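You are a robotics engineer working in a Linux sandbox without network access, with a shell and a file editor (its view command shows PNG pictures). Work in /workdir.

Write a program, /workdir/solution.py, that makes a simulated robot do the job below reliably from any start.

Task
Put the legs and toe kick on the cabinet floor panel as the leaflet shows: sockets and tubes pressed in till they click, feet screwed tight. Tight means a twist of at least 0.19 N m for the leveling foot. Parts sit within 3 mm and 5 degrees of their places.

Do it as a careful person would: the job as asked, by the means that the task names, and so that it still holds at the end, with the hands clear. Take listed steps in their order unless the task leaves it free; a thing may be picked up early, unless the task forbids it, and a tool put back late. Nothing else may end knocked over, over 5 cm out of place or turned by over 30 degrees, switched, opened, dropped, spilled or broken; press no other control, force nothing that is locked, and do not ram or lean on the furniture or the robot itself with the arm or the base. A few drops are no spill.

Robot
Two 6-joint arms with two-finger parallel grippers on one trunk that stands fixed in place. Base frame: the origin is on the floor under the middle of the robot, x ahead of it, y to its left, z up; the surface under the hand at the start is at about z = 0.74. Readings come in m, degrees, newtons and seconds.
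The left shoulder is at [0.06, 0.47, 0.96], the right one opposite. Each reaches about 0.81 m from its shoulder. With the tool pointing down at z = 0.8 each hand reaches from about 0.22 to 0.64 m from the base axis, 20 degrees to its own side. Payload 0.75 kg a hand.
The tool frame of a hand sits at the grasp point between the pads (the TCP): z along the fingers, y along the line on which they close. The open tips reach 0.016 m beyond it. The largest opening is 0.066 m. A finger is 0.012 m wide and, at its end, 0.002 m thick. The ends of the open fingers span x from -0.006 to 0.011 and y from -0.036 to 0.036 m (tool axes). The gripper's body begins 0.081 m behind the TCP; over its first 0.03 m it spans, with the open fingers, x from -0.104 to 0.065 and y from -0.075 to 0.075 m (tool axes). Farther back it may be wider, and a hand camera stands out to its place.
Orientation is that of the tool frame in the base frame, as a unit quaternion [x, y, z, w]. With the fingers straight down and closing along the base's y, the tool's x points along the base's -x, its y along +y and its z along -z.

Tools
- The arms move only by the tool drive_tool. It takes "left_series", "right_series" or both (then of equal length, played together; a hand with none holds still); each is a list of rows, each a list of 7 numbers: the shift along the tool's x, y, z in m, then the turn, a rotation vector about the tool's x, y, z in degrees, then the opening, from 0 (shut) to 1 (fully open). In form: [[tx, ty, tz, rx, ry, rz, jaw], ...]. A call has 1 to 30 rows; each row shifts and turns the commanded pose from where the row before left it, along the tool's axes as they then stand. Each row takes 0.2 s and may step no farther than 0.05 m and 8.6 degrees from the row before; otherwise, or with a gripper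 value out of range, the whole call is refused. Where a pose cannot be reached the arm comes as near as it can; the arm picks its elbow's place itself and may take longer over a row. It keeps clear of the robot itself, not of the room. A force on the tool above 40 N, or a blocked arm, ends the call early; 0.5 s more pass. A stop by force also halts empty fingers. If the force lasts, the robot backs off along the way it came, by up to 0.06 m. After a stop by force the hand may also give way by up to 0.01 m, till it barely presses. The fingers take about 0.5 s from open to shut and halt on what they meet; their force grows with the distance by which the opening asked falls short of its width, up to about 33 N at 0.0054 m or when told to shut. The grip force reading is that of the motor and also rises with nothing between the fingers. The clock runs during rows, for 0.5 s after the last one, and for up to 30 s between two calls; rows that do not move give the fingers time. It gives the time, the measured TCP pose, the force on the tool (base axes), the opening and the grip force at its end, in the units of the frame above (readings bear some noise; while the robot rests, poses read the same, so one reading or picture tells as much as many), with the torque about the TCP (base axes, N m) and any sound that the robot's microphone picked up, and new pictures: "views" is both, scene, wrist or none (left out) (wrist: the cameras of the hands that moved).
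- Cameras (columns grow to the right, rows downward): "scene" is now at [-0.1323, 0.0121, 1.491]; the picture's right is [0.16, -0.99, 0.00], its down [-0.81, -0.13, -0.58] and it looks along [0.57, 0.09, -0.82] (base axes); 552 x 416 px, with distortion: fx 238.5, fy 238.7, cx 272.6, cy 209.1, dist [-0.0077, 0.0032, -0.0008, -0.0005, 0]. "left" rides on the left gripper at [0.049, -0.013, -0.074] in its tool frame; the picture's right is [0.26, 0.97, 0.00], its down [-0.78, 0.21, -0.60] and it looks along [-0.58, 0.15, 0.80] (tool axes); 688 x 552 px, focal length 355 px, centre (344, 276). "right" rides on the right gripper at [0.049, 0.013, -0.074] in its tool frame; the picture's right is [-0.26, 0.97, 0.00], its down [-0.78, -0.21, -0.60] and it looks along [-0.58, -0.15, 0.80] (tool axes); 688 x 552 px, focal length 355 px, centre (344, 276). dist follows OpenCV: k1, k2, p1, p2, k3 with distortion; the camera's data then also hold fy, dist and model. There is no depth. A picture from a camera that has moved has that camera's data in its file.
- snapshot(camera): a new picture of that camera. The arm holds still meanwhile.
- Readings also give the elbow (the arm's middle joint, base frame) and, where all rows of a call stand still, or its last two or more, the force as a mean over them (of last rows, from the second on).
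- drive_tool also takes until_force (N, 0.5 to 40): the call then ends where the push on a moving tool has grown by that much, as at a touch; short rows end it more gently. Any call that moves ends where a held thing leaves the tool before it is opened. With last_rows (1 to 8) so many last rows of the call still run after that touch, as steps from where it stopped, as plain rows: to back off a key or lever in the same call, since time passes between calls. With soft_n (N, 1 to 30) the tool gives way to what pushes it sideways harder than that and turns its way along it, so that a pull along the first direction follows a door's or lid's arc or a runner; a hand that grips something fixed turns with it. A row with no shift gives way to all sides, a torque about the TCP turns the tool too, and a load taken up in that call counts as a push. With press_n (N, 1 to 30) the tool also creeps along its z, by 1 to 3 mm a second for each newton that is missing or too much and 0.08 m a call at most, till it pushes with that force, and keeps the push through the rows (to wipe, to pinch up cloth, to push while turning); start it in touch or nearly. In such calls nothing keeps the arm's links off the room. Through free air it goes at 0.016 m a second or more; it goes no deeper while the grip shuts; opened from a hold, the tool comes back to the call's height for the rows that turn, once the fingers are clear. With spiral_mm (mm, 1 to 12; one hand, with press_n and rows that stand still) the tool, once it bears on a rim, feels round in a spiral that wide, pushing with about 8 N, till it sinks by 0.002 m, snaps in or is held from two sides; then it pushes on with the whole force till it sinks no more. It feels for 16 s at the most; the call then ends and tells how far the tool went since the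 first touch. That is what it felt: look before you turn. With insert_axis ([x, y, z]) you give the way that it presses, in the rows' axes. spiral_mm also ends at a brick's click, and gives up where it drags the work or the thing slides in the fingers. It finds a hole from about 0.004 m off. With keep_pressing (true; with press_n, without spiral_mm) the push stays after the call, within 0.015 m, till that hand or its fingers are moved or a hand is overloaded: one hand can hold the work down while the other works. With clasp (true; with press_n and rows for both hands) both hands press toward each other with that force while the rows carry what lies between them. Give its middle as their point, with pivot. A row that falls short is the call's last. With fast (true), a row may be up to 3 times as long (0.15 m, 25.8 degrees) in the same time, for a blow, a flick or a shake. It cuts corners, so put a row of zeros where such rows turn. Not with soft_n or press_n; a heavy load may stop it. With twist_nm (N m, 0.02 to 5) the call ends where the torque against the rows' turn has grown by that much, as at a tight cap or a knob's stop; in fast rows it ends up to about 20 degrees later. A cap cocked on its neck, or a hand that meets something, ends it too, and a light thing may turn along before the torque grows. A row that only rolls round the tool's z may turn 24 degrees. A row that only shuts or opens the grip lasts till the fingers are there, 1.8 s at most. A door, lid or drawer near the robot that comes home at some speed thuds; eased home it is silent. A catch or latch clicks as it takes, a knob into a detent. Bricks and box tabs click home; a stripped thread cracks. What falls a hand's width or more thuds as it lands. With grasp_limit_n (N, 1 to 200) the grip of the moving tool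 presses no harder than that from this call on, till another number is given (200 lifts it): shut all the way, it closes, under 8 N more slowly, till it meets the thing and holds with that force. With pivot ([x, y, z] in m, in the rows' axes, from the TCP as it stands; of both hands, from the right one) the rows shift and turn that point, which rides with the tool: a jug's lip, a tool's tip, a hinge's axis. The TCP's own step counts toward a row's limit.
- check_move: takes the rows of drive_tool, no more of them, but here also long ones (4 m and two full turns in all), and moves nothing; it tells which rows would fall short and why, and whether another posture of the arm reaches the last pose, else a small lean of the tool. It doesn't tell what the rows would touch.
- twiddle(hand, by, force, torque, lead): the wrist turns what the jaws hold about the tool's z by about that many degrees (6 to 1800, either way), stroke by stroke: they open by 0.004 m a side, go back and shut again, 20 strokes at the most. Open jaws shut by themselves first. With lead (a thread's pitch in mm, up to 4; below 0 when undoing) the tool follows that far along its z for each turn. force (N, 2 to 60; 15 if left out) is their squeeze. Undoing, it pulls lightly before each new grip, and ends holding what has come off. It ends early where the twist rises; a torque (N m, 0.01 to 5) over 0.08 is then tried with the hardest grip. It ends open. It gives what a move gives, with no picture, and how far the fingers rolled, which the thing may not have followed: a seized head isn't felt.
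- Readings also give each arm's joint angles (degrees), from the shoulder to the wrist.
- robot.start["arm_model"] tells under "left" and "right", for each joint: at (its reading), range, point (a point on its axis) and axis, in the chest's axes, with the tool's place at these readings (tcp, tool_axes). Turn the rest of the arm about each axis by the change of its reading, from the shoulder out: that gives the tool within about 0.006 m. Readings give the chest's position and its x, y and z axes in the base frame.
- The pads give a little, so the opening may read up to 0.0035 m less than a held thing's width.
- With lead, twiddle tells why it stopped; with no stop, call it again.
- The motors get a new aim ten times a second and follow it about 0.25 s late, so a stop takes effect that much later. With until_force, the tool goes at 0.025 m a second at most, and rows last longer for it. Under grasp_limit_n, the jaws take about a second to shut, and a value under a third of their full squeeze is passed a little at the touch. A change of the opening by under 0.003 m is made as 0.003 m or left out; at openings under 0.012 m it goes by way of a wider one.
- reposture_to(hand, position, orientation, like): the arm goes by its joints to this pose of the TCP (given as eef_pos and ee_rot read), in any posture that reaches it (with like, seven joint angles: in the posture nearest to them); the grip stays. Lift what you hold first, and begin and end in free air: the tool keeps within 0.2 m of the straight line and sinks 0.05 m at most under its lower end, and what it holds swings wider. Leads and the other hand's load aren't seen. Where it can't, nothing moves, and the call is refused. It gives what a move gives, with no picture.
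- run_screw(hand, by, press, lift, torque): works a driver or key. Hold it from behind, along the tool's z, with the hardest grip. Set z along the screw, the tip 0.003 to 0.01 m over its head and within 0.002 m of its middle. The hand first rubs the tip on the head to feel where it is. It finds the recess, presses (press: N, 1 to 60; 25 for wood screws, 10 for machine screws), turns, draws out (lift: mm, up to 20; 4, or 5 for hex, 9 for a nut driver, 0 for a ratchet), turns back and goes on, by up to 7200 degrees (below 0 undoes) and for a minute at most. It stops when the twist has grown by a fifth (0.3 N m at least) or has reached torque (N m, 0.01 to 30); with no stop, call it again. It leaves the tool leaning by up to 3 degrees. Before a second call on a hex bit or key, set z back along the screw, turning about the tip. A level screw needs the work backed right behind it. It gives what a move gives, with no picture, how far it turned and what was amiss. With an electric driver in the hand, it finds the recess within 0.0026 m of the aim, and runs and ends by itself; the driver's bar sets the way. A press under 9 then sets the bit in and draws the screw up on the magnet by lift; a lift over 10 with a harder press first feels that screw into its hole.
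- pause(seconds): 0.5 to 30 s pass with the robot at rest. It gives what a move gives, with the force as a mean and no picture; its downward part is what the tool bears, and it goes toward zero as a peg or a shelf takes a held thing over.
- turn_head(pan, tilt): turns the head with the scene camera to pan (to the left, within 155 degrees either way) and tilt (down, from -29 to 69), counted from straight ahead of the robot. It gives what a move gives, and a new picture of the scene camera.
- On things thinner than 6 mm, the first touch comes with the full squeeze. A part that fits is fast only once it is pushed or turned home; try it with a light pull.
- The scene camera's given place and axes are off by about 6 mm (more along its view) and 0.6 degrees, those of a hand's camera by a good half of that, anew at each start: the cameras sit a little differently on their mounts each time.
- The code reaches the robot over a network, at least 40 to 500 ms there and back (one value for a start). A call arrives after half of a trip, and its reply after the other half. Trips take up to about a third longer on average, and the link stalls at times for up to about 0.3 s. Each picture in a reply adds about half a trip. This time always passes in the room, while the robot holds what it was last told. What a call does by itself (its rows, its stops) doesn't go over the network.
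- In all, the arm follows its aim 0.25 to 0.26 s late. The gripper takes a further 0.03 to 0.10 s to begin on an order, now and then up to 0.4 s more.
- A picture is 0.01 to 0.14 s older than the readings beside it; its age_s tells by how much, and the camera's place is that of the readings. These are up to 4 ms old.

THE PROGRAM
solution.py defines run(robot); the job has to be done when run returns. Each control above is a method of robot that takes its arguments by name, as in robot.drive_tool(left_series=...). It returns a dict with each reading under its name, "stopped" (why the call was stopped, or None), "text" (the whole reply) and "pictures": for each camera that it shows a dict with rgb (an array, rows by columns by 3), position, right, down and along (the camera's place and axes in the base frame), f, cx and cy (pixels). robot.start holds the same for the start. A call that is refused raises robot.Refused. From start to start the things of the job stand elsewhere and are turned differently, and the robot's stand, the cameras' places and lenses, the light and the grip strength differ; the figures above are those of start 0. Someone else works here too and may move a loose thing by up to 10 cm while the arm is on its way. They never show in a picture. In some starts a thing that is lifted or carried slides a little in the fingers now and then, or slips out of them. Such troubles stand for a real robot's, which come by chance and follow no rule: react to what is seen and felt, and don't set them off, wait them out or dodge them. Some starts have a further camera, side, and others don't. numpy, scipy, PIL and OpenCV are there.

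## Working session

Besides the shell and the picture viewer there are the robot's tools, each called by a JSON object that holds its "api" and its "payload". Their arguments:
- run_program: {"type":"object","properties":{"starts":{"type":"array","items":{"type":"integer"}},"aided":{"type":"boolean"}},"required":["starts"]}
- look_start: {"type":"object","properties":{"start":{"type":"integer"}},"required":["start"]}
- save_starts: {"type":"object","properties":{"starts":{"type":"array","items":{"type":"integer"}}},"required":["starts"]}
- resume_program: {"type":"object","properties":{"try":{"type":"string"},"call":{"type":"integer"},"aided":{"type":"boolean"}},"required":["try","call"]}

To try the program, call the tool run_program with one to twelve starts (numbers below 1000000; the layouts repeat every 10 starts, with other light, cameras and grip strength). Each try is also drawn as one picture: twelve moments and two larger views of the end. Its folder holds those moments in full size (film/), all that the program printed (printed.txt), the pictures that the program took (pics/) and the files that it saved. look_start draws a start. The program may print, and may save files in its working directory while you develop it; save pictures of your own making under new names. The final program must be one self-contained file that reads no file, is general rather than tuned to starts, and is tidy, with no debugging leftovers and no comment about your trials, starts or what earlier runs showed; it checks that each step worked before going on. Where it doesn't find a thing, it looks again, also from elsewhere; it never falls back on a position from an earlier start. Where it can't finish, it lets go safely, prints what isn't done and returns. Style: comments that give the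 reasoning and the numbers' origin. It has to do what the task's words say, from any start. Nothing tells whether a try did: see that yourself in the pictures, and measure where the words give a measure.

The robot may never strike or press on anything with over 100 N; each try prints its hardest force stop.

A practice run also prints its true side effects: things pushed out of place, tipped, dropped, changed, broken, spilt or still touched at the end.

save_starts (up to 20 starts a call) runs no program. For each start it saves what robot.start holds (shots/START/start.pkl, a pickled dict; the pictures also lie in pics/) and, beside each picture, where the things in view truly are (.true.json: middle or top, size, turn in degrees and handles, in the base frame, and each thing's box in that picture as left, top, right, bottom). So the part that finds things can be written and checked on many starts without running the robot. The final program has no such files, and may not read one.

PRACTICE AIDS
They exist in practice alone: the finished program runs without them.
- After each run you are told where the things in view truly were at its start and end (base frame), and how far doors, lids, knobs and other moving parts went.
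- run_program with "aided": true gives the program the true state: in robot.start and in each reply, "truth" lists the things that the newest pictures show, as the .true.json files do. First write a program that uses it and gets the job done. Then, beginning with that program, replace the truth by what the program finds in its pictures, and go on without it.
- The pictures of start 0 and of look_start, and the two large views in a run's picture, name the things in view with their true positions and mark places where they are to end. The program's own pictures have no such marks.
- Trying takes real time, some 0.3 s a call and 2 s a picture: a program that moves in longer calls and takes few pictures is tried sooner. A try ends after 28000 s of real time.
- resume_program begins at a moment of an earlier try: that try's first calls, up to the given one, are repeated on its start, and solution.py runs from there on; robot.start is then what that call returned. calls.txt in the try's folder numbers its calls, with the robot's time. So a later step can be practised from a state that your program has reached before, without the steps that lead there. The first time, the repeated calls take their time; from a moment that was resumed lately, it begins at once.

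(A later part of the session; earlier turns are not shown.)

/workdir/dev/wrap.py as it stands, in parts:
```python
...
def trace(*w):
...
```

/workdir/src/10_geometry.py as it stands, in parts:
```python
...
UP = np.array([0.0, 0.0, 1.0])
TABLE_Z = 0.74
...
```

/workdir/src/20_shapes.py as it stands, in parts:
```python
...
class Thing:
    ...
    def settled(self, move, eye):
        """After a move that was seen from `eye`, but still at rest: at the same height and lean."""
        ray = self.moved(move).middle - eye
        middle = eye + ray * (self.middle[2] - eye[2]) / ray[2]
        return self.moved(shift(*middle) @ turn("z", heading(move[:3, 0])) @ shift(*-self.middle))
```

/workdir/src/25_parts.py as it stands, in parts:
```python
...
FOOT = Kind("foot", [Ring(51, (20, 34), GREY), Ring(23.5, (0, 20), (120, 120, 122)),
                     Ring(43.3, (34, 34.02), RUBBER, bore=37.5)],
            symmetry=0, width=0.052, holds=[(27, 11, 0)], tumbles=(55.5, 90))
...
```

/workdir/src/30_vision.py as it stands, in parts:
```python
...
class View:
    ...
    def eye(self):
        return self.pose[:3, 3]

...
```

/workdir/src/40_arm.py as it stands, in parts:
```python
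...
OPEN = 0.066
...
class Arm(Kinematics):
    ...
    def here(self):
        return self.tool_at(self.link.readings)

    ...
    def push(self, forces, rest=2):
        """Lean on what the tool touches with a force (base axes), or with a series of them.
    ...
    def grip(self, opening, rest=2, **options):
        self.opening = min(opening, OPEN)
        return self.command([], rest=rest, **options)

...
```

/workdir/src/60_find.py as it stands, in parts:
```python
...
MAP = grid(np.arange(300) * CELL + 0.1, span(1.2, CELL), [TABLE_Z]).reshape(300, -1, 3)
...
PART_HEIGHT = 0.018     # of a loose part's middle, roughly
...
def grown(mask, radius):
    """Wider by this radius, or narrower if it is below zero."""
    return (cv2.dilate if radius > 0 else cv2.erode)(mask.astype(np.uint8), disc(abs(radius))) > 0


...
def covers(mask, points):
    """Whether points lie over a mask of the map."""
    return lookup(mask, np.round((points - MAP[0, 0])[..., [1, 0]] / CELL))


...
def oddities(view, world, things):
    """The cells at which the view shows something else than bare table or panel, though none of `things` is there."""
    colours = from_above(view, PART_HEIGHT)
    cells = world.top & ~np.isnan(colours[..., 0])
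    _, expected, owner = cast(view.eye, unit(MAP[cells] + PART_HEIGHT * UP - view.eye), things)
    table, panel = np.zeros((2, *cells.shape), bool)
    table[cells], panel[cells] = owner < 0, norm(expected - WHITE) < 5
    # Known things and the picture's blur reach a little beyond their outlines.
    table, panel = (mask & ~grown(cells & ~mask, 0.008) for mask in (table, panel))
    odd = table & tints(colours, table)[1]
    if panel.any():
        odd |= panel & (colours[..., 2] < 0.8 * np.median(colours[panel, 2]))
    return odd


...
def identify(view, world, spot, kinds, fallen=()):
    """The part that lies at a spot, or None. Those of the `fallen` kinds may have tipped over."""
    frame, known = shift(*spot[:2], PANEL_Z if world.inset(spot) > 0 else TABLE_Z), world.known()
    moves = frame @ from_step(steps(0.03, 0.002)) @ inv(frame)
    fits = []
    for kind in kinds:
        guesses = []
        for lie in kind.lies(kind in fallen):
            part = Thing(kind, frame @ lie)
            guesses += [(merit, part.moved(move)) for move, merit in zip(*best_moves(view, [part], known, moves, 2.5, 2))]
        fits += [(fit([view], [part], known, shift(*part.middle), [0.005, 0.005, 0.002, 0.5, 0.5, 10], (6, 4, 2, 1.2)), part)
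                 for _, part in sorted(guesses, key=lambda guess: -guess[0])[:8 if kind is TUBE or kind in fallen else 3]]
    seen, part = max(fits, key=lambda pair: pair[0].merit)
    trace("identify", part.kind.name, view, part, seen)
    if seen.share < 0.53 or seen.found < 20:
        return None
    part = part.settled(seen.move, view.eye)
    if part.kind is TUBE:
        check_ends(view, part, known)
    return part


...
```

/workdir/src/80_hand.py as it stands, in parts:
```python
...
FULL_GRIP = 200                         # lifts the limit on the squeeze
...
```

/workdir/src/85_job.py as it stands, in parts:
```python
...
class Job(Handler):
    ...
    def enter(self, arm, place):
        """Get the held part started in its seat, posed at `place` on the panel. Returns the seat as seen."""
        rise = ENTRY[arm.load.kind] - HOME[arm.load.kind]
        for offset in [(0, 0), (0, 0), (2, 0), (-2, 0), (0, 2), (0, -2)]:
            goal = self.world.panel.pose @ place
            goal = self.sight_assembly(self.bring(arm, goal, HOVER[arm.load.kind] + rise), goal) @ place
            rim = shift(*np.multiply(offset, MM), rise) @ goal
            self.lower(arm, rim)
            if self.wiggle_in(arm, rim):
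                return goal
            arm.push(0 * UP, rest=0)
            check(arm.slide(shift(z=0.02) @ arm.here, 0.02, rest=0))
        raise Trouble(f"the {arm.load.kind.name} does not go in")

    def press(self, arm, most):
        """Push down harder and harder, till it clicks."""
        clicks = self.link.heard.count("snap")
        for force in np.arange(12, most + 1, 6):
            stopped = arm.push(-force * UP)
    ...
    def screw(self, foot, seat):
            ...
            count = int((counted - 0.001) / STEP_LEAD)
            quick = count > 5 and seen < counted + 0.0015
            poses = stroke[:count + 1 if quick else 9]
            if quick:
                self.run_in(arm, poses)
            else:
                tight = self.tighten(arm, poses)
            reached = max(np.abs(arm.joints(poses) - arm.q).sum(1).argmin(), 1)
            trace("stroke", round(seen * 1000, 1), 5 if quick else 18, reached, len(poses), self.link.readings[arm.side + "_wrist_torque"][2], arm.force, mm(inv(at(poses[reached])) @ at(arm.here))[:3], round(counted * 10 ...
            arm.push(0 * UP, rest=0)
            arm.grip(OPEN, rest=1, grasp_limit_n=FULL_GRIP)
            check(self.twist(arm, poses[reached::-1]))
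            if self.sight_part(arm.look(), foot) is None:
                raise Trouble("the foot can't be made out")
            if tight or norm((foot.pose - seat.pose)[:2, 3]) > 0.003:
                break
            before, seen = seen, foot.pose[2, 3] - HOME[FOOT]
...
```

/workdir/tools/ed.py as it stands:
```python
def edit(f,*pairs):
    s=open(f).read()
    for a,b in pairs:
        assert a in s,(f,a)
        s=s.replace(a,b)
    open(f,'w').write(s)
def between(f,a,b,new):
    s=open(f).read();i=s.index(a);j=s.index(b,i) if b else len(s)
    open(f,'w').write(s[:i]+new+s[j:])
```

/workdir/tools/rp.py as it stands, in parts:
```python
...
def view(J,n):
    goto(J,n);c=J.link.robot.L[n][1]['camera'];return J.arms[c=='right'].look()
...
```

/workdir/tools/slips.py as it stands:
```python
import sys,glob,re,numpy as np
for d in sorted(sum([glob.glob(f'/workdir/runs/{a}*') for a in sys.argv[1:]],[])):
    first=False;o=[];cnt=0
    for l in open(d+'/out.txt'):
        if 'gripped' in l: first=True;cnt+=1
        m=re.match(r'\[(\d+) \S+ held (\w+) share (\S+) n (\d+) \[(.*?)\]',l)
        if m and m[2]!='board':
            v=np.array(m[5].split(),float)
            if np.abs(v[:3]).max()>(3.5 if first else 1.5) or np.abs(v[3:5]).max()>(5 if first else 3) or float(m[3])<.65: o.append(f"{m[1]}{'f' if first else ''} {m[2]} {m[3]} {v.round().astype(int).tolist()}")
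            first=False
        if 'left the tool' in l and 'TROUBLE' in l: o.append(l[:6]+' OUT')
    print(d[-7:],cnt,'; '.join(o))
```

View /tmp/m.png

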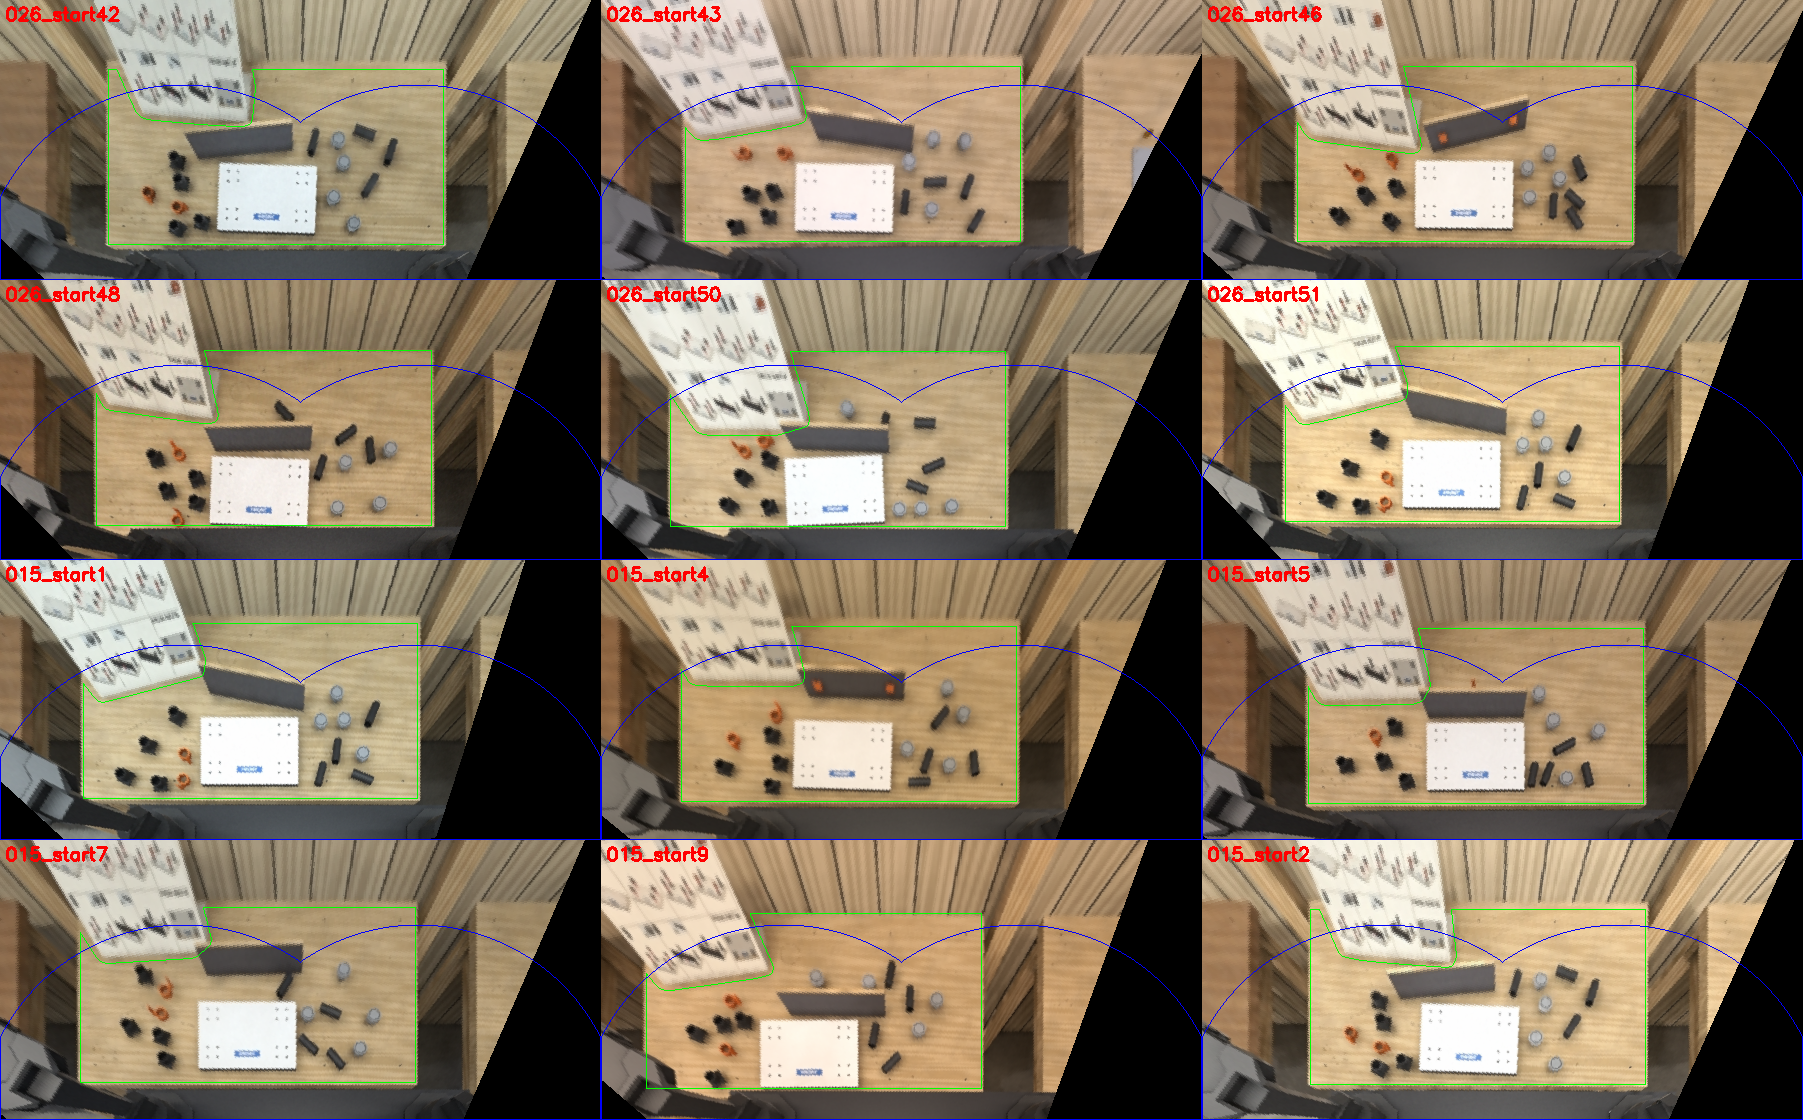

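```bash
cd /workdir; cat > /tmp/e.py <<'EOF'
exec(open('tools/ed.py').read())
edit('src/60_find.py',
('''    cells = world.top & ~np.isnan(colours[..., 0])
''','''    behind = view.eye + (MAP + PART_HEIGHT * UP - view.eye) * (view.eye[2] - TABLE_Z) / (view.eye[2] - TABLE_Z - PART_HEIGHT)
    cells = world.top & covers(world.top, behind) & ~np.isnan(colours[..., 0])
'''),
('''    if seen.share < 0.53 or seen.found < 20:
        return None
    part = part.settled(seen.move, view.eye)
''','''    part = part.settled(seen.move, view.eye)
    if seen.share < 0.53 or seen.found < 20 or not covers(grown(world.top, 0.008), part.middle):
        return None
'''))
EOF
python3 /tmp/e.py; cat tools/o.sh; awk -F'[][ ]' '$2>=405 && $2<=445' runs/025_start44/out.txt | cut -c1-190
```

```text
#!/bin/bash
# compact log of run $1 from call $2 to $3
f=$(ls -d /workdir/runs/$1* | head -1)/out.txt
grep -v -E "calib|misses|identify|ends|checkpoint" $f | awk -v a=${2:-0} -v b=${3:-99999} '{n=substr($1,2)+0; if ($1 !~ /^\[/ || (n>=a && n<=b)) print}' | sed -E 's/  +/ /g; s/\[ /[/g; s/ \]/]/g; s/ share / /; s/ None$//' | cut -c1-170 | uniq
[407 784s] checkpoint
[408 784s]    true sock t1 [0.747, 0.787] foot [0.494, 0.087, 0.858] y103 
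[408 784s] seat  share 0.78 n 139 [-0.1  0.6  0.5  0.  -0.   0.1]
[408 784s] part foot share 0.86 n 261 [-2.4  0.4  0.1 -0.2 -0.9 -0. ]
[408 784s] off [-2.1  0.4 12.   1.   0.   0. ]
[408 784s] screw left 33
[410 788s]    true sock t1 [0.747, 0.787] foot [0.494, 0.087, 0.858] y103 
[410 788s] seat  share 0.85 n 692 [ 0.2 -0.2  0.2 -0.  -0.  -0.1]
[410 788s] part foot share 0.87 n 298 [ 0.6 -0.7  0.6 -0.3 -0.1  0. ]
[416 799s] descend [-0.7  0.8 -3.9  0.   0.   0. ] [ 8.  -7.3  0.5]
[421 807s] descend [-1.9  1.8 -4.8  0.   0.   0. ] [-4.6  4.2 -1.9]
[425 814s] descend [ 0.3 -0.2  0.3  0.   0.   0. ] [-6.8  6.  -1.5]
[428 820s] stroke 12.6 5 32 33 0.11 [1.1 0.1 1.6] [ 0.8  1.2 -1.7] 12.6
[432 826s]    true sock t1 [0.747, 0.787] foot [0.493, 0.087, 0.856] y-134 
[432 826s] seat  share 0.87 n 589 [-0.3 -0.2  0.3 -0.  -0.  -0. ]
[432 826s] part foot share 0.86 n 430 [ 0.1  0.2 -2.4 -0.   0.   0. ]
[435 833s] stroke 10.1 5 15 33 0.05 [-5.1  4.8 -4.4] [-3.8 -3.9 -5.3] 10.1
[439 838s] seat  share 0.71 n 431 [-34.1   4.9  -0.1   0.1  -0.   -5.8]
[439 838s] part foot share 0.09 n 21 [ 12.1 -16.8 -56.    1.6   0.3   0.5]
[439 838s] TROUBLE the foot can't be made out
[444 850s]    true sock t8 [0.748, 0.797] foot [0.454, 0.081, 0.86] y-167 
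[444 850s] panel [(68, 0.54), (239, 0.84)]
[444 850s] board 62 0.99 True
[445 850s]    true sock t8 [0.748, 0.797] foot [0.454, 0.081, 0.86] y-167 
[445 850s]    tipped [] missing []
[445 850s] checkpoint
```

```bash
cd /workdir; cat src/40_arm.py
```

```text
# ---------------------------------------------------------------------------
# Moving an arm
# ---------------------------------------------------------------------------

OPEN = 0.066
TIP = 0.016             # the fingertips' reach beyond the TCP
BACK_OFF = 0.06         # a hand looks at a part from this far before it takes it
PAD_X = 0.003           # the middle of the pads along the tool's x
# A finger's sections in the tool's frame, from pictures: z, least and most x, thickness (mm).
FINGER = np.array([(16, -1, 7, 2), (0, -6, 13, 7), (-30, -16, 23, 19), (-48, -21, 31, 22),
                   (-62, -21, 27, 25), (-81, -16, 20, 28)]) * MM

# The servos, fitted to their commands, readings and forces. Friction keeps a joint
# PLAY degrees short of its command, and LOADED_PLAY more at a full lever, where it
# also sinks by SAG. It pushes with STIFFNESS N m for each degree that it is held back.
PLAY = np.array([0.17, 0.1, 0.22, 0.1, 0.08, 0.25])
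LOADED_PLAY = np.array([0, 0.4, 0.2, 0, 0.05, 0])
SAG = np.array([0, 0.75, 0.45, 0.5, 0.55, 0])
STIFFNESS = np.array([1.0, 3.8, 3.7, 0.75, 1.4, 0.47])

# How well one picture of the panel fixes the camera (m, degrees).
SIGHTING_SPREAD = np.array([0.0004] * 3 + [0.07] * 3)


def finger_corners(gap, sections=FINGER):
    """Indexed by finger, section and corner."""
    return np.array([[[(x, side * (gap / 2 + y), z) for x in (low, high) for y in (0, thickness)]
                      for z, low, high, thickness in sections] for side in (-1, 1)])


class Link:
    """The robot, with its newest readings and what it has heard."""

    def __init__(self, robot):
        self.robot = robot
        self.readings = dict(robot.start)
        self.heard = ""

    def call(self, control, **arguments):
        reply = getattr(self.robot, control)(**arguments)
        self.readings.update(reply)
        self.heard += f" {reply.get('heard', '')}"
        return reply


class Arm(Kinematics):
    def __init__(self, side, link):
        super().__init__(side, link.readings)
        self.link = link
        self.opening = OPEN
        self.shunned = []       # postures in which the present step has gone wrong
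        self.load = None        # the held thing, posed in the tool's frame
        self.rebase(self.read_pose(link.readings))

    def rebase(self, aim):
        self.aim = aim              # the commanded pose, as the robot reckons it
        self.play = np.zeros(6)     # where each joint stands within its friction band
        self.checks = 0             # free moves that have confirmed the aim since

    def band(self, q):
        return PLAY + LOADED_PLAY * np.abs(self.levers(q))

    def qualms(self, q):
        """A cost for postures like the shunned ones, so that a step is tried anew in another way."""
        return sum(4 * np.exp(-(norm(np.nan_to_num(q - other)) / 25) ** 2) for other in self.shunned)

    def confirm_aim(self):
        """After a stop or a press the robot's aim is known only roughly; in free air the readings tell it."""
        self.checks += 1
        q = self.q
        told = self.links(q - SAG * self.levers(q) + self.play)[2]
        self.aim = self.aim @ from_step(to_step(inv(self.aim) @ told) * max(1 / self.checks, 0.25))

    @property
    def here(self):
        return self.tool_at(self.link.readings)

    @property
    def q(self):
        q = self.solve(self.read_pose(self.link.readings))
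        return q if np.isfinite(q).all() else self.read_joints(self.link.readings)

    @property
    def gap(self):
        return self.link.readings[self.side + "_finger_gap"]

    @property
    def force(self):
        return np.array(self.link.readings[self.side + "_ft_force"])

    @property
    def holds(self):
        """The pads give, so the gap reads up to 3.5 mm under the load's width."""
        return self.load is not None and -0.006 < self.gap - self.load.kind.width < 0.003

    @property
    def held(self):
        return self.load.moved(self.here)

    def command(self, joints, rest=1, **options):
        """Play a series of commanded joint angles. Returns why it stopped early, or None."""
        aims = np.concatenate([[self.aim], self.links(np.reshape(joints, (-1, 6)))[2]])
        aims = np.concatenate([aims, np.repeat(aims[-1:], rest, 0)])
        commanded = self.solve(aims)
        for change, band in zip(np.nan_to_num(np.diff(commanded, axis=0)), np.nan_to_num(self.band(commanded[1:]))):
            self.play = np.clip(self.play + change, -band, band)
        rows = [[*map(float, step), self.opening / OPEN] for step in np.round(to_step(inv(aims[:-1]) @ aims[1:]), 7) + 0.0]
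        for first in range(0, len(rows), 30):
            reply = self.link.call("drive_tool", **{self.side + "_series": rows[first:first + 30]}, **options)
            stopped = reply["stopped"] or next((reply[key] for key in reply if "out of reach" in key), None)
            if stopped or "press_n" in options:
                self.rebase(self.read_pose(reply))
                return stopped
        self.aim = aims[-1]
        return None

    def _rows(self, corners, stride):
        """Straight lines in the joints' space, cut into rows of at most `stride` m and 8.3 degrees.

        The force is reckoned from the motors, so speeding up reads as a push, the more so
        with the elbow stretched. Rows are therefore shorter there, and at the start."""
        path, shares, way = [], np.linspace(0, 1, 41), 0.0
        for a, b in zip(corners[:-1], corners[1:]):
            q = a + shares[:, None] * (b - a)
            poses = self.links(q)[2]
            steps = to_step(inv(poses[:-1]) @ poses[1:])
            ways = way + np.cumsum(norm(steps[:, :3]))
            longest = np.minimum(np.clip(0.0009 * (q[1:, 2] - 15), 0.012, 0.04), np.minimum(0.012 + 0.6 * ways, stride))
            bends = np.abs(np.diff(q[:, 2])) / np.maximum(0.15 * (q[1:, 2] - 11), 1)
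            rows = np.cumsum([0, *np.max([norm(steps[:, :3]) / longest, norm(steps[:, 3:]) / 8.3, bends], 0) + 1e-9])
            path += list(a + np.interp(np.linspace(0, rows[-1], int(rows[-1]) + 2)[1:], rows, shares)[:, None] * (b - a))
            way = ways[-1]

    def _commanded(self):
        joints = self.solve(self.aim)
        return joints if np.isfinite(joints).all() else self.q

    def move(self, waypoints, stride=0.04, exact=False, **options):
        """Bring the joints' readings through the waypoints, allowing for sag and friction.

        With `exact`, the present difference from the servo model is carried along."""
        corners = np.array([self.q, *waypoints])
        start = self._commanded()
        offset = (start - self.q + SAG * self.levers(self.q) - self.play) * exact
        commands, play = [start], self.play
        for a, b in zip(corners[:-1], corners[1:]):
            # A joint is left alone if its move would shift the tool by under 0.4 mm.
            play = np.where(np.abs(b - a) > [0.04, 0.04, 0.06, 0.15, 0.1, 0.3], np.sign(b - a) * self.band(b), play)
            # The friction band is crossed first, so that all joints set off together.
            commands += [q + offset - SAG * self.levers(q) + play for q in (a, b)[len(commands) > 1 or not exact:]]
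        return self.command(self._rows(np.array(commands), stride), **options)

    def follow(self, poses, stride=0.012, **options):
        """Take the tool through poses that begin where it is."""
        path = self.joints(poses)
        if not np.all(self.slack(path) > -8):
            return "out of reach"
        return self.move(path[1:] - path[0] + self.q, stride, **options)

    def slide(self, T, stride=0.012, **options):
        """Move the tool in a straight line to T."""
        here = self.here
        step = to_step(inv(here) @ T)
        shares = np.linspace(0, 1, int(max(norm(step[:3]) / 0.03, norm(step[3:]) / 10)) + 2)
        return self.follow(here @ from_step(shares[:, None] * step), stride, **options)

    def back_off(self, distance=BACK_OFF):
        """Draw back along the fingers, as far as the arm reaches."""
        poses = self.here @ shift(z=-np.linspace(0, distance, 7))
        reached = np.cumprod(self.slack(self.joints(poses)) > -7).sum()
        return self.slide(poses[max(reached, 3) - 1], 0.02)

    def roll(self, degrees, **options):
        """Turn the last joint alone; such rows may be 24 degrees long."""
        count = int(abs(degrees) / 23.5) + 1
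        return self.command(np.linspace(0, 1, count + 1)[1:, None] * [0, 0, 0, 0, 0, degrees] + self._commanded(), **options)

    def settle(self, T, tolerance=0.0008, tries=3):
        """Slide to T, and correct until the readings agree."""
        for _ in range(tries):
            stopped = self.slide(T, exact=True)
            miss = to_step(inv(T) @ self.here)
            if stopped or (norm(miss[:3]) < tolerance and norm(miss[3:]) < 0.6):
                return stopped
        return None

    def descend(self, T, tolerance=0.0009):
        """Come down to within 3 mm over T, exactly in line with it.

        The joints keep moving one way, so their friction stays the same and the corrections hold."""
        for _ in range(6):
            for height in (0.016, 0.009, 0.004, 0.001):
                stopped = self.slide(shift(z=height) @ T, exact=True, rest=2)
                miss = (self.here - T)[:3, 3]
                if stopped or miss[2] < 0.003:
                    break
            stopped = stopped or self.push(0 * UP)
            trace("descend", mm(inv(at(T)) @ at(self.here)), self.force)
            miss = (self.here - T)[:3, 3]
            if stopped or (norm(miss[:2]) < tolerance and miss[2] > -0.004):
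                break
            tolerance *= 1.3
        return stopped

    def push(self, forces, rest=2):
        """Lean on what the tool touches with a force (base axes), or with a series of them.

        Sending the tool straight on would push sideways as well, because the
        arm is stiffer in some directions than in others."""
        q = self.q
        bends = np.atleast_2d(forces) @ self.jacobian(q)[:3] / STIFFNESS
        targets = q - SAG * self.levers(q) + bends + np.clip(bends, -self.band(q), self.band(q))
        return self.command([*self._rows(np.array([self._commanded(), targets[0]]), 0.006), *targets[1:]], rest=rest)

    def grip(self, opening, rest=2, **options):
        self.opening = min(opening, OPEN)
        return self.command([], rest=rest, **options)

    def look(self):
        picture = self.link.call("snapshot", camera=self.side)["pictures"][self.side]
        view = View(picture, self.here @ self.camera())
        hidden = view.hidden.astype(np.uint8)
        for finger in view.project(apply(self.here, finger_corners(self.gap)[:, :-1])):
            for pair in zip(finger[:-1], finger[1:]):
                cv2.fillConvexPoly(hidden, cv2.convexHull(np.concatenate(pair).clip(-9999, 9999).astype(np.int32)), 1)
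        view.hidden = cv2.dilate(hidden, np.ones((9, 9))) > 0
        return view

    def calibrate(self, sightings):
        """Fit the errors to pairs of a reply and the camera's true pose."""
        q = np.array([self.read_joints(reply) for reply, _ in sightings])
        fine = at(np.array([self.read_pose(reply) for reply, _ in sightings])) @ inv(at(self.links(q)[2]))
        truth = inv(np.array([pose for _, pose in sightings]))

        def residuals(x):
            self.errors = x * self.SPREAD
            misses = to_step(truth @ fine @ self.tool(q) @ self.camera()) / SIGHTING_SPREAD
            return np.concatenate([misses.ravel() / np.sqrt(1 + (misses.ravel() / 4) ** 2) ** 0.5, x])

        x = least_squares(residuals, self.errors / self.SPREAD, method="lm").x
        return np.abs(residuals(x)[:-21]).reshape(-1, 6).max(1)
```

```bash
cd /workdir; grep -H "stroke" runs/02[45]*/out.txt | awk '{ if ($5==5 && $6 < $7-3) print }' | sed -E 's/runs\///; s/\/out.txt//; s/  +/ /g' | cut -c1-130 | head -30; grep -c stroke runs/025*/out.txt | tr '\n' ' '; echo; grep -H TROUBLE runs/025*/out.txt | sed -E 's/runs\/025_//; s/\/out.txt//' | cut -c1-110 | grep -v -E "start(42|43|46)"; sed -n '/^def screw_stroke/,/^def /p' src/70_plan.py
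```

```text
024_start32:[498 904s] stroke 6.9 5 2 15 -0.1 [-5.2 -4.4 0.1] [-0.3 -2.1 -9.2] 6.4
025_start44:[435 833s] stroke 10.1 5 15 33 0.05 [-5.1 4.8 -4.4] [-3.8 -3.9 -5.3] 10.1
runs/025_start40/out.txt:36 runs/025_start41/out.txt:42 runs/025_start42/out.txt:0 runs/025_start43/out.txt:26 runs/025_start44/out.txt:36 runs/025_start45/out.txt:40 runs/025_start46/out.txt:0 runs/025_start47/out.txt:40 runs/025_start48/out.txt:36 runs/025_start49/out.txt:37 
start41:[85 207s] TROUBLE dropped
start41:[172 366s] TROUBLE the socket is not where it was
start41:[417 814s] TROUBLE dropped
start41:[1189 2172s] TROUBLE no foot is to be found
start44:[357 701s] TROUBLE dropped
start44:[439 838s] TROUBLE the foot can't be made out
start44:[940 1646s] TROUBLE dropped
start45:[209 484s] TROUBLE the tube is not where it was
start45:[243 553s] TROUBLE the tube is not where it was
start48:[192 435s] TROUBLE the board is not where it was
start48:[421 939s] TROUBLE row 4 (row 4: the arm would meet the robot's body; short by 0.004 m and 7.0 degrees
start48:[429 954s] TROUBLE there is no room to set the clip down
def screw_stroke(world, arm, foot):
    """The longest run of poses in which the hand can turn a foot clockwise.

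    Upright fingers need only the last joint; a leg too far for that is circled with a leaning hand."""
    best = np.zeros((0, 4, 4))
    for elbow, lean in grid([38, 30], [0, 15, -15, 25, -25, 32, -32]):
        # With the elbow almost straight, the arm comes to rest too coarsely; that is the last resort.
        if elbow < 38 and not lean and len(best) > 9:
            break
        # Deep in the fingers and on the tool's axis, the disc is turned without being pushed aside.
        T = at(foot) @ grasp(np.arange(360, -360, -7.5), lean, 0.027, 0.016) @ shift(x=0.001 if lean else PAD_X)
        q = arm.joints(T)
        good = ((arm.slack(q) > 8) & (q[:, 2] > elbow) & (arm.slack(arm.joints(T @ shift(z=-0.04))) > 3)
                & (hand_room(T, OPEN, world.things()) > 0))
        good[1:] &= np.abs(np.diff(q, axis=0)).max(1) < 25
        labels, count = ndimage.label(good)
        if count:
            run = T[labels == np.bincount(labels[good]).argmax()]
            spare = max(len(run) - (19 if lean else 33), 0)
            run = run[spare // 2:len(run) - (spare + 1) // 2]
            if len(run) > len(best) + 2:
                best = run
    return best
```

```bash
cd /workdir; cat > /tmp/e.py <<'EOF'
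exec(open('tools/ed.py').read())
edit('src/85_job.py',
('''            arm.push(0 * UP, rest=0)
            arm.grip(OPEN, rest=1, grasp_limit_n=FULL_GRIP)
''','''            arm.push(0 * UP, rest=0)
            if arm.gap < FOOT.width - 0.008:
                # The fingers have rolled off the foot, and would shove the leg if they opened here.
                trace("rolled off", arm.gap)
                arm.grip(arm.gap, rest=1, grasp_limit_n=FULL_GRIP)
                break
            arm.grip(OPEN, rest=1, grasp_limit_n=FULL_GRIP)
'''),
('''round(counted * 1000, 1))''','''round(counted * 1000, 1), arm.gap)'''))
EOF
python3 /tmp/e.py; tools/o.sh 025_start45 195 250 | cut -c1-140; tools/o.sh 025_start48 183 196 | cut -c1-140;  tools/o.sh 025_start48 410 440 | cut -c1-140; cat tools/m.py; python3 tools/m.py 025_start45 209take 243take 2>&1 | tail -1
```

```text
[197 458s] head 0.93 n 201 [0.1 -0.6 -0.2 0. 0. 0.]
[197 458s] held board 0.84 n 41 [0.1 -0.9 0.4 -3.4 0. 0.]
[200 466s] head 0.93 n 202 [0.1 -0.6 -0.2 0. 0. 0.]
[200 466s] held board 0.94 n 45 [-0.4 -0.6 -0.9 2.5 0.2 -0.]
[203 469s] head 0.93 n 201 [0.1 -0.6 -0.2 0. 0. 0.]
[203 469s] held board 0.93 n 45 [0.2 -0.7 0.5 -0.3 0.1 0.]
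[205 474s] down [0.6 1.3 -0. 0.1 -0.3 0.] [-0.4 -1.2 4.7]
[207 477s] == the tube at the rear right left 3.8 True 0.0 tilts 30.0 30.0
[209 484s] take tube 0.38 n 63 [13.8 3. 2.3 0. 0.1 0.]
[209 484s] TROUBLE the tube is not where it was
[213 494s] panel [(94, 0.67), (193, 0.94)]
[213 494s] board 41 0.85 True
[216 498s] tipped [] missing []
[216 498s] == the tube at the rear right right 8.9 True 0.0 tilts 30.0 60.0
[218 506s] take tube 0.84 n 162 [1.5 -1. -1.8 0.1 0.1 0.4]
[221 512s] at grasp [0.3 -1.4 -0.4 -0. -0.2 0.1] [5.3 3.7 -2.7]
[222 514s] gripped 0.0302 [3.8 4.2 -0.7]
[224 515s] held tube 0.78 n 110 [1.6 -0.1 0.6 1.4 0.5 -0.1]
[226 520s] held tube 0.87 n 114 [0. -0. -0. 0. -0. 0.]
[226 520s] seat 0.94 n 521 [-0.6 -0.3 0.3 0. 0.1 0.]
[230 527s] over [-0.9 0.1 2.9 0. 0. 0.]
[232 531s] wiggle [-2.3 1.8 -10.7 0.1 0.5 -0.2] [4.7 3.5 2.9]
[234 534s] straight [-1.9 1.6 5.3 0.2 0.5 -0.] [-5.2 -4.4 3.1]
[235 536s] push 12 [0.5034 -0.0389 0.8247] [4.4 3.7 15.]
[236 538s] push 18 [0.5034 -0.0389 0.8244] [-5.3 -1.7 23.4]
[237 540s] push 24 [0.5038 -0.0388 0.8234] [1.3 2.5 29.3] snap
[241 547s] seat 0.89 n 466 [-1.3 -2.1 -0.1 -0. 0. -0.4]
[241 547s] part tube 0.89 n 112 [0. -0.1 -0.2 0.2 0.1 -0.]
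[241 547s] off [-0. 0. -0.2 0.2 0. -0.]
[241 547s] DONE the tube at the rear right
[241 547s] == the tube at the rear left right 8.0 False 0.0 tilts 40.0 50.0
[243 553s] take tube 0.00 n 0 [-1.7 -0.7 0.1 0. -0. -0.5]
[243 553s] TROUBLE the tube is not where it was
[248 562s] panel [(87, 0.63), (208, 0.95)]
[248 562s] board 41 0.85 True
[184 424s] head 0.96 n 248 [-0.5 -0.2 -0. -0. -0. -0.1]
[184 424s] held board 1.00 n 63 [0.4 0.3 0.1 -0. 0. 0.]
[185 424s] take board 0.77 n 255 [-1. -0.2 0.9 -0.2 0.6 -0.1]
[188 432s] at grasp [-1.5 3.3 -3.7 -0.5 -0.5 0.] [-0.2 0.1 -2.5]
[189 433s] gripped 0.0156 [2.9 -1.2 0.2]
[192 435s] head 0.95 n 246 [-0.5 -0.2 0. -0. -0. -0.1]
[192 435s] held board 0.56 n 37 [-0.1 -0.3 -0.6 0.4 0.1 -0.1]
[192 435s] TROUBLE the board is not where it was
[196 449s] head 0.95 n 247 [-0.5 -0.3 0. -0. -0. -0.1]
[196 449s] held board 0.95 n 53 [0.1 -0.6 0.3 0.1 0.2 0.2]
[410 914s] gripped 0.0411 [1.9 -0.8 3.8]
[412 915s] held clip 0.86 n 371 [-0.4 0.1 1.9 -0.2 0.7 0.]
[414 922s] held clip 0.88 n 368 [0. -0. 0. 0.1 -0. -0.3]
[414 922s] seat 0.91 n 231 [1.3 0.5 0.6 0. 0.1 -0.3]
[416 927s] over [-0.7 -0.1 7.2 0. 0. 0.]
[418 930s] wiggle [-1.4 0.3 -5.2 -0.3 0. 0.2] [2.7 -1.9 2.2]
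[419 933s] slid [-0.8 0.3 8.6 0.2 -0.1 -0.1] [2.2 -2.8 2.8]
[420 933s] held clip 0.66 n 105 [-2. -0.2 1. -0.5 -31.3 1.1]
[420 933s] seat 0.64 n 177 [0.2 -0.2 0.3 -0. -0. 0.1]
[421 939s] TROUBLE row 4 (row 4: the arm would meet the robot's body; short by 0.004 m and 7.0 degrees)
[429 954s] TROUBLE there is no room to set the clip down
[433 964s] panel [(90, 0.57), (287, 0.93)]
[433 964s] board 52 0.92 True
[436 969s] tipped [] missing []
[436 969s] == the clip at the front left left 1.5 True 0.0 tilts 0.0 0.0
[438 976s] take clip 0.75 n 228 [0.6 0.8 1.4 -0. 0.1 1.3]
[440 981s] at grasp [-0.6 -1.3 0.2 -0.2 -0.2 0.3] [0.3 -0.8 1.3]
import sys,glob,cv2,numpy as np
d=sorted(glob.glob(f'/workdir/runs/{sys.argv[1]}*'))[0];ims=[]
for a in sys.argv[2:]:
    n=''.join(c for c in a if c.isdigit());t=a[len(n):]
    f=sorted(glob.glob(f'{d}/d{int(n):04d}{t}*.jpg'))
    if f: ims.append(cv2.imread(f[-1]))
    else: print('none',a)
k=2 if len(ims) in (2,4) else min(3,len(ims));ims=[cv2.resize(i,(688,552)) for i in ims]
while len(ims)%k: ims.append(0*ims[0])
im=np.vstack([np.hstack(ims[i:i+k]) for i in range(0,len(ims),k)])
if k==3: im=cv2.resize(im,None,fx=.8,fy=.8,interpolation=cv2.INTER_AREA)
cv2.imwrite('/tmp/m.png',im)
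```

View /tmp/m.png

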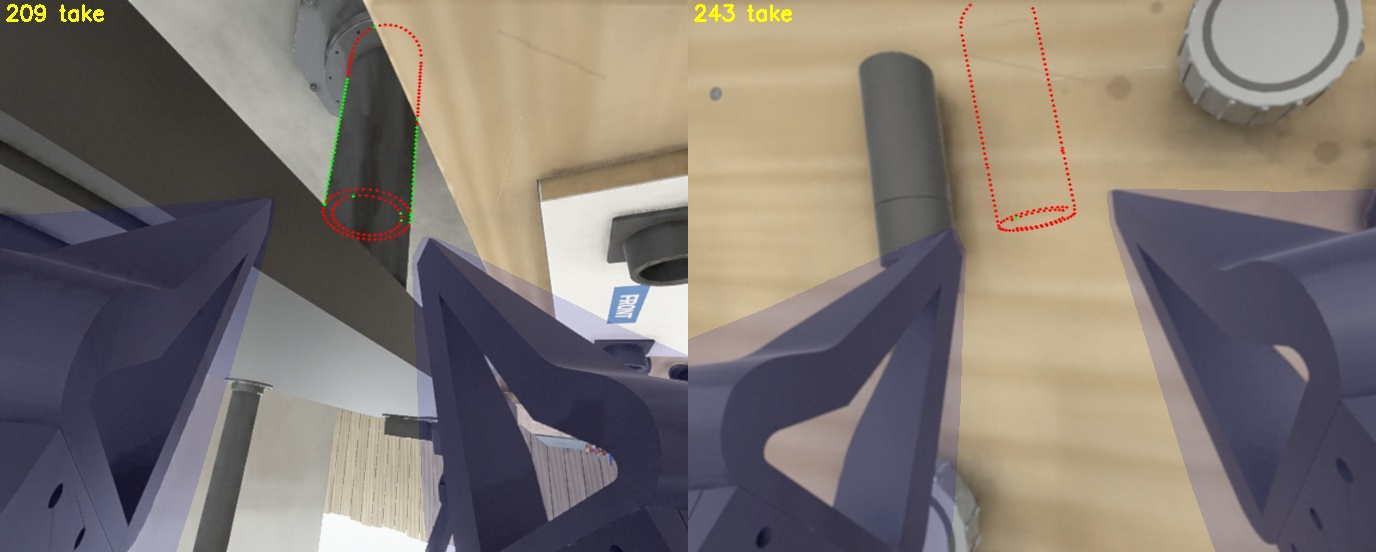

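```bash
cd /workdir; grep -H TROUBLE runs/02[0-4]*/out.txt | sed -E 's/runs\/0//; s/\/out.txt//' | grep -E "slip|left the|slid|missed|not where" | cut -c1-120; python3 tools/slips.py 025 2>&1 | tail -22 | cut -c1-150; for s in 40 41 44 45 47; do ls runs/025_start$s | grep -v -E "^d0|^d1|state"| tr '\n' ' '; done | cut -c1-300
```

```text
20_start3:[469 912s] TROUBLE stopped in row 9 (left hand): the held thing left the tool; the commanded pose is now the m
20_start3:[519 1004s] TROUBLE stopped in row 4 (left hand): the held thing left the tool; the commanded pose is now the 
20_start3:[540 1046s] TROUBLE stopped in row 3 (left hand): the held thing left the tool; the commanded pose is now the 
21_start3:[673 1288s] TROUBLE the panel is not where it was
21_start3:[1198 2206s] TROUBLE the board has slid too far in the fingers
22_start13:[58 146s] TROUBLE the socket is not where it was
23_start23:[964 1700s] TROUBLE the panel is not where it was
23_start24:[875 1669s] TROUBLE the foot has slid too far in the fingers
23_start24:[986 1914s] TROUBLE the panel is not where it was
23_start25:[136 398s] TROUBLE the socket is not where it was
23_start26:[154 322s] TROUBLE the panel is not where it was
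24_start31:[57 149s] TROUBLE the socket is not where it was
24_start32:[80 200s] TROUBLE the socket is not where it was
24_start33:[273 548s] TROUBLE stopped in row 23 (left hand): the held thing left the tool; the commanded pose is now the
24_start33:[292 592s] TROUBLE the tube has slid too far in the fingers
24_start33:[340 688s] TROUBLE the tube is not where it was
24_start33:[1172 2013s] TROUBLE the board is not where it was
24_start33:[1191 2049s] TROUBLE the board is not where it was
24_start35:[85 266s] TROUBLE the socket is not where it was
24_start36:[228 511s] TROUBLE the tube has slid too far in the fingers
24_start37:[101 242s] TROUBLE the socket is not where it was
24_start37:[598 1199s] TROUBLE the panel is not where it was
start40 18 
start41 23 132 socket 0.75 [-1, 0, -3, 0, -2, -1]; 155f socket 0.81 [4, 0, -1, 0, 2, 3]; 1204f foot 0.64 [1, 0, -2, 0, 0, 0]
start42 3 
start43 19 
start44 22 
start45 21 71 socket 0.64 [0, 0, 0, 0, 0, 0]; 84 socket 0.63 [0, 0, 0, 0, 2, 4]; 109 socket 0.75 [-1, 0, 1, 0, -3, 0]; 367 clip 0.64 [0, 0, 0, 0, 1, 0
start46 17 
start47 21 
start48 23 146 socket 0.82 [0, 0, -2, 0, 1, 3]; 420 clip 0.66 [-2, 0, 1, 0, -31, 1]
start49 21 
calls.txt film.png out.txt printed.txt solution.py calls.txt film.png out.txt printed.txt solution.py calls.txt film.png out.txt printed.txt solution.py calls.txt film.png out.txt printed.txt solution.py calls.txt film.png out.txt printed.txt solution.py 
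```

```bash
cd /workdir; sed -n 1,235p src/70_plan.py
```

```text
# ---------------------------------------------------------------------------
# Choosing grasps, and stopovers where one grasp won't do
# ---------------------------------------------------------------------------

AZIMUTHS = np.arange(0, 360, 15)
STOPOVER = 4.0          # the cost of setting a part down and taking it again


def grasp(azimuth, lean, height, lead):
    """The tool in a part's frame. The pads straddle its axis, at `height` and `lead` behind the tips."""
    return turn("z", azimuth) @ shift(z=height) @ turn("y", lean) @ DOWN @ shift(x=-PAD_X, z=lead - TIP)


@lru_cache
def grasps(kind, pinch=False):
    """All grasps of a kind and their costs: the first index is the azimuth, the second the style.

    A pinch with the very tips, at either end of a tube, reaches about 25 mm farther; it is good for dragging only."""
    azimuths, leans, holds = AZIMUTHS, span(170, 10), kind.holds
    if pinch:
        azimuths, leans = np.arange(0, 360, 5), span(170, 5)
        holds = [(height, lead, cost) for height in ((11, 74) if kind is TUBE else holds[0][:1])
                 for lead, cost in ((8, 0), (4, 1), (1, 3), (-2, 6))]
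    lean, height, lead, cost = np.array([(lean, *hold) for lean in leans for hold in holds]).T
    poses = grasp(azimuths[:, None], lean, height * MM, lead * MM)
    clear = hand_room(poses, kind.width + 0.006, [Thing(kind, np.eye(4))]) > -0.001
    if kind is TUBE and not pinch:
        # The camera looks 30 degrees across the fingers. Seen end on, a tube hides how it leans.
        cost = cost + np.interp(np.abs(lean - 30), [10, 20, 30], [9, 3, 0])
    return poses, np.where(clear, cost, np.inf)


def effort(arm, T):
    """The cost of working at the poses T: low with the fingers down and the joints far from their ends."""
    q = arm.joints(T)
    slack = arm.slack(q)
    cost = ((angle(T[..., :3, 2], -UP) / 35) ** 2 + np.maximum(20 - slack, 0) ** 2 / 100
            + np.maximum(q[..., 1] - arm.limits[1, 1] + 4, 0) ** 2 / 4      # the one hard stop that is ever met
            + (q[..., 3] / 90) ** 2 + (q[..., 5] / 200) ** 2 + arm.qualms(q))
    return np.where(slack > 0, cost, np.inf)


def access(T, width, things):
    """The cost of getting the fingers to the poses T between the things, and the opening for it.

    They pass 8 mm from the part on each side, or 4 mm where it is crowded."""
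    way = T @ shift(z=-np.linspace(0, BACK_OFF, 3))[:, None]
    openings = np.minimum(width + np.array([0.016, 0.008]), OPEN)
    room = np.array([hand_room(way, opening, things).min(0) for opening in openings])
    costs = np.where(room > 0, np.maximum(0.008 - room, 0) / 0.004, np.inf) + [[0], [1.5]]
    return costs.min(0), openings[costs.argmin(0)]


def possible(kind, pose, pinch=False):
    """The costs of the grasps in which the hand stays above the table."""
    poses, costs = grasps(kind, pinch)
    T = pose @ poses
    return np.where((T[..., 2, 2] < 0) & (table_room(T, kind.width) > 0), costs, np.inf)


def rate(arm, kind, pose, rise, things, pinch=False):
    """The cost of each grasp of a part at `pose`, if it also has to be held `rise` higher."""
    T, costs = pose @ grasps(kind, pinch)[0], possible(kind, pose, pinch)
    live = np.isfinite(costs)
    reached = arm.slack(arm.joints(np.array([shift(z=rise) @ T[live], T[live] @ shift(z=-BACK_OFF)]))).min(0) > 0
    costs[live] += np.where(reached, effort(arm, T[live]), np.inf)
    live = np.isfinite(costs)
    if live.any():
        costs[live] += access(T[live], kind.width, things)[0]
    return costs


def hardship(world, part, things, pinch=False):
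    """The cost of taking a loose part from among these things, the assembly and the room."""
    things = things + world.assembly + world.obstacles + [world.stand]
    return min(rate(arm, part.kind, part.pose, 0.02, things, pinch).min() for arm in world.arms)


def too_far(world, part):
    """Whether a part lies where the shoulder's stop (0.73 m out) leaves hardly any proper grasp."""
    return min(norm((part.middle - arm.shoulder)[:2]) for arm in world.arms) > 0.69 and hardship(world, part, []) > 11


def blindness(arm, T, point):
    """A cost for poses at which the hand's camera (38 degrees up and down) misses a seat, or even what is round it."""
    camera = T @ arm.camera()
    return np.interp(angle(point - camera[..., :3, 3], camera[..., :3, 2]), [36, 55, 62], [0, 1.5, 8])


@dataclass
class Carry:
    """One arm takes a part with one grasp to one place."""
    cost: float
    arm: Arm
    part: Thing
    hold: np.ndarray        # the tool in the part's frame
    place: np.ndarray
    final: bool
    cant: float = 0.0       # by which the closing fingers tip the board toward the robot


def free_spots(world, things, count=30):
    """Level places on the table or the panel that are clear of everything, spread over the middle."""
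    points = world.table.copy()
    inset = world.inset(points)
    points[:, 2] = np.where(inset > 0, PANEL_Z, TABLE_Z)
    points = points[(np.abs(inset) > 0.055) & (clearance(points[:, None] + 0.015 * UP, 0.062, things[1:]) > 0)]
    spots = []
    # Both arms reach best near the robot's middle line.
    for point in points[np.argsort(norm(points[:, :2] - [0.3, world.panel.middle[1] / 3]))]:
        if len(spots) < count and all(norm(point - spot) > 0.035 for spot in spots):
            spots.append(point)
    return np.array(spots)


def stopovers(world, kind, things):
    """Poses in which a part could be set down, and for each arm the least effort of each style of grasp there."""
    spots = shift(*free_spots(world, things).T)
    places, efforts = [], {arm: [] for arm in world.arms}
    for lean in kind.rests:
        for yaw in range(0, 360, 45) if lean % 180 else [0]:
            lie = turn("z", yaw) @ kind.rest(turn("y", lean))
            places += list(spots @ lie)
            allowed = possible(kind, shift(z=TABLE_Z) @ lie)
            live = np.isfinite(allowed)
            for arm in world.arms:
                costs = np.repeat(allowed[None], len(spots), 0)
                costs[:, live] += effort(arm, shift(z=0.02) @ spots[:, None] @ lie @ grasps(kind)[0][live])
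                efforts[arm] += list(costs.min(1))
    return places, np.array(list(efforts.values()))


def plan_carry(world, parts, goal, rise, later=()):
    """The first carry of the cheapest way to bring one of `parts` to the pose `goal`, or None.

    Where things are to come `later`, it ends at a stopover that they will not block."""
    arms, kind, things = world.arms, parts[0].kind, world.things() + list(later)
    holds = grasps(kind)[0]
    take = {(arm, part): rate(arm, kind, part.pose, 0.02, world.things(part)) for arm in arms for part in parts}
    # Fitting is the harder half of a carry, so its effort counts twice.
    give = {arm: 2 * rate(arm, kind, goal, rise, world.things(*parts))
            + blindness(arm, shift(z=rise) @ goal @ holds, goal[:3, 3]) for arm in arms}
    best = Carry(np.inf, None, None, None, None, True)
    for (arm, part), costs in take.items():
        for spin in range(0, 360, kind.symmetry or 15):
            total = costs + np.roll(give[arm], -spin // 15, 0)
            if total.min() < best.cost and not later:
                best = Carry(total.min(), arm, part, holds.reshape(-1, 4, 4)[total.argmin()],
                             goal @ turn("z", spin), True)
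    if best.cost < STOPOVER + 2:
        return best

    # The cheapest route over one or two stopovers, where a part may be turned about its
    # axis at will. Checking for room is slow, so only the route in the lead is checked.
    places, stay = stopovers(world, kind, things)
    sources = list(take)
    first = np.array([take[source].min(0) for source in sources])
    movers = [arms.index(arm) for arm, _ in sources]
    last = np.array([give[arm].min(0) for arm in arms])[:, None]
    checked = {}
    while True:
        direct = (stay + last).min(2)
        relay = stay + (stay + direct.min(0)[:, None]).min(1, keepdims=True) + STOPOVER
        onward = np.minimum(direct, relay.min(2))
        totals = first[:, None] + stay[movers] + onward.min(0)[:, None] + STOPOVER
        source, index, style = np.unravel_index(totals.argmin(), totals.shape)
        if totals.min() >= best.cost:
            return best if best.arm else None
        taker = onward[:, index].argmin()
        route = [(movers[source], index), (taker, index)]
        if onward[taker, index] < direct[taker, index]:
            second = (stay[taker, :, relay[taker, index].argmin()] + direct.min(0)).argmin()
            route += [(taker, second), (direct[:, second].argmin(), second)]
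        stop = next((stop for stop in route if stop not in checked), None)
        if stop is None:
            break
        checked[stop] = rate(arms[stop[0]], kind, places[stop[1]], 0.03, things)
        stay[stop] = checked[stop].min(0)
    arm, part = sources[source]
    before, after = take[arm, part][:, style].argmin(), checked[route[0]][:, style].argmin()
    return Carry(totals.min(), arm, part, holds[before, style],
                 places[index] @ turn("z", AZIMUTHS[after] - AZIMUTHS[before]), False)


def plan_drag(world, part):
    """The cheapest way to pinch a far part and drag it 35 mm nearer, or None."""
    kind, things = part.kind, world.things(part)
    best = Carry(np.inf, None, None, None, None, False)
    for arm in world.arms:
        take = rate(arm, kind, part.pose, 0, things, pinch=True)
        for veer in span(50, 25) if np.isfinite(take).any() else []:
            way = turn("z", heading(arm.shoulder - part.middle) + veer)
            place = way @ shift(x=0.035) @ inv(way) @ part.pose
            total = take + rate(arm, kind, place, 0, things, pinch=True) / 4 + (veer / 30) ** 2
            if total.min() < best.cost and clearance(apply(place, kind.outline), 0, things) > 0.004:
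                best = Carry(total.min(), arm, part, grasps(kind, True)[0].reshape(-1, 4, 4)[total.argmin()], place, False)
    return best if best.arm else None


def tipped(cant):
    """The board's turn about its top edge, in its own frame."""
    return shift(z=0.08) @ turn("y", cant) @ shift(z=-0.08)


def plan_board(world, board, goal=None):
    """The cheapest carry of the board to the pose `goal`, or else to a free place; None if there is none.

    The board stands beyond the reach of upright fingers in most cases. They then
    straddle it aslant, and as they shut, it swings into line with them."""
    holds, things = grasps(BOARD)[0], world.things(board)
    best = Carry(np.inf, None, None, None, None, goal is not None)
    for arm in world.arms:
        cants = span(35, 5)
        take = np.array([rate(arm, BOARD, board.pose @ tipped(cant), 0.03, things) + (cant / 15) ** 2 for cant in cants])
        for costs, cant in zip(take, cants):
            live, pose = np.isfinite(costs), board.pose @ tipped(cant)
            if live.any():
                swings = cant == 0 or clearance(apply(pose, BOARD.outline), 0, things) > 0.005
                costs[live] += np.where(swings & (hand_room(pose @ holds[live], OPEN, [board]) > 0.002), 0, np.inf)
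        if np.isinf(take).all():
            continue
        for place, cost in [(goal, 0)] if best.final else board_places(world, arm, board):
            total = take + 2 * rate(arm, BOARD, place, 0.12, things) + cost
            index = np.unravel_index(total.argmin(), total.shape)
            if total[index] < best.cost:
                best = Carry(total[index], arm, board, holds[index[1:]], place, best.final, cants[index[0]])
    return best if best.arm else None


def board_places(world, arm, board=None, count=12):
    """Free places on the table for the board, with costs that grow as it comes near other things."""
    points = MAP[::8, ::8][grown(world.top, -0.03)[::8, ::8]]
    places = (shift(*points.T)[:, None] @ turn("z", np.arange(0, 180, 15))).reshape(-1, 4, 4)
```

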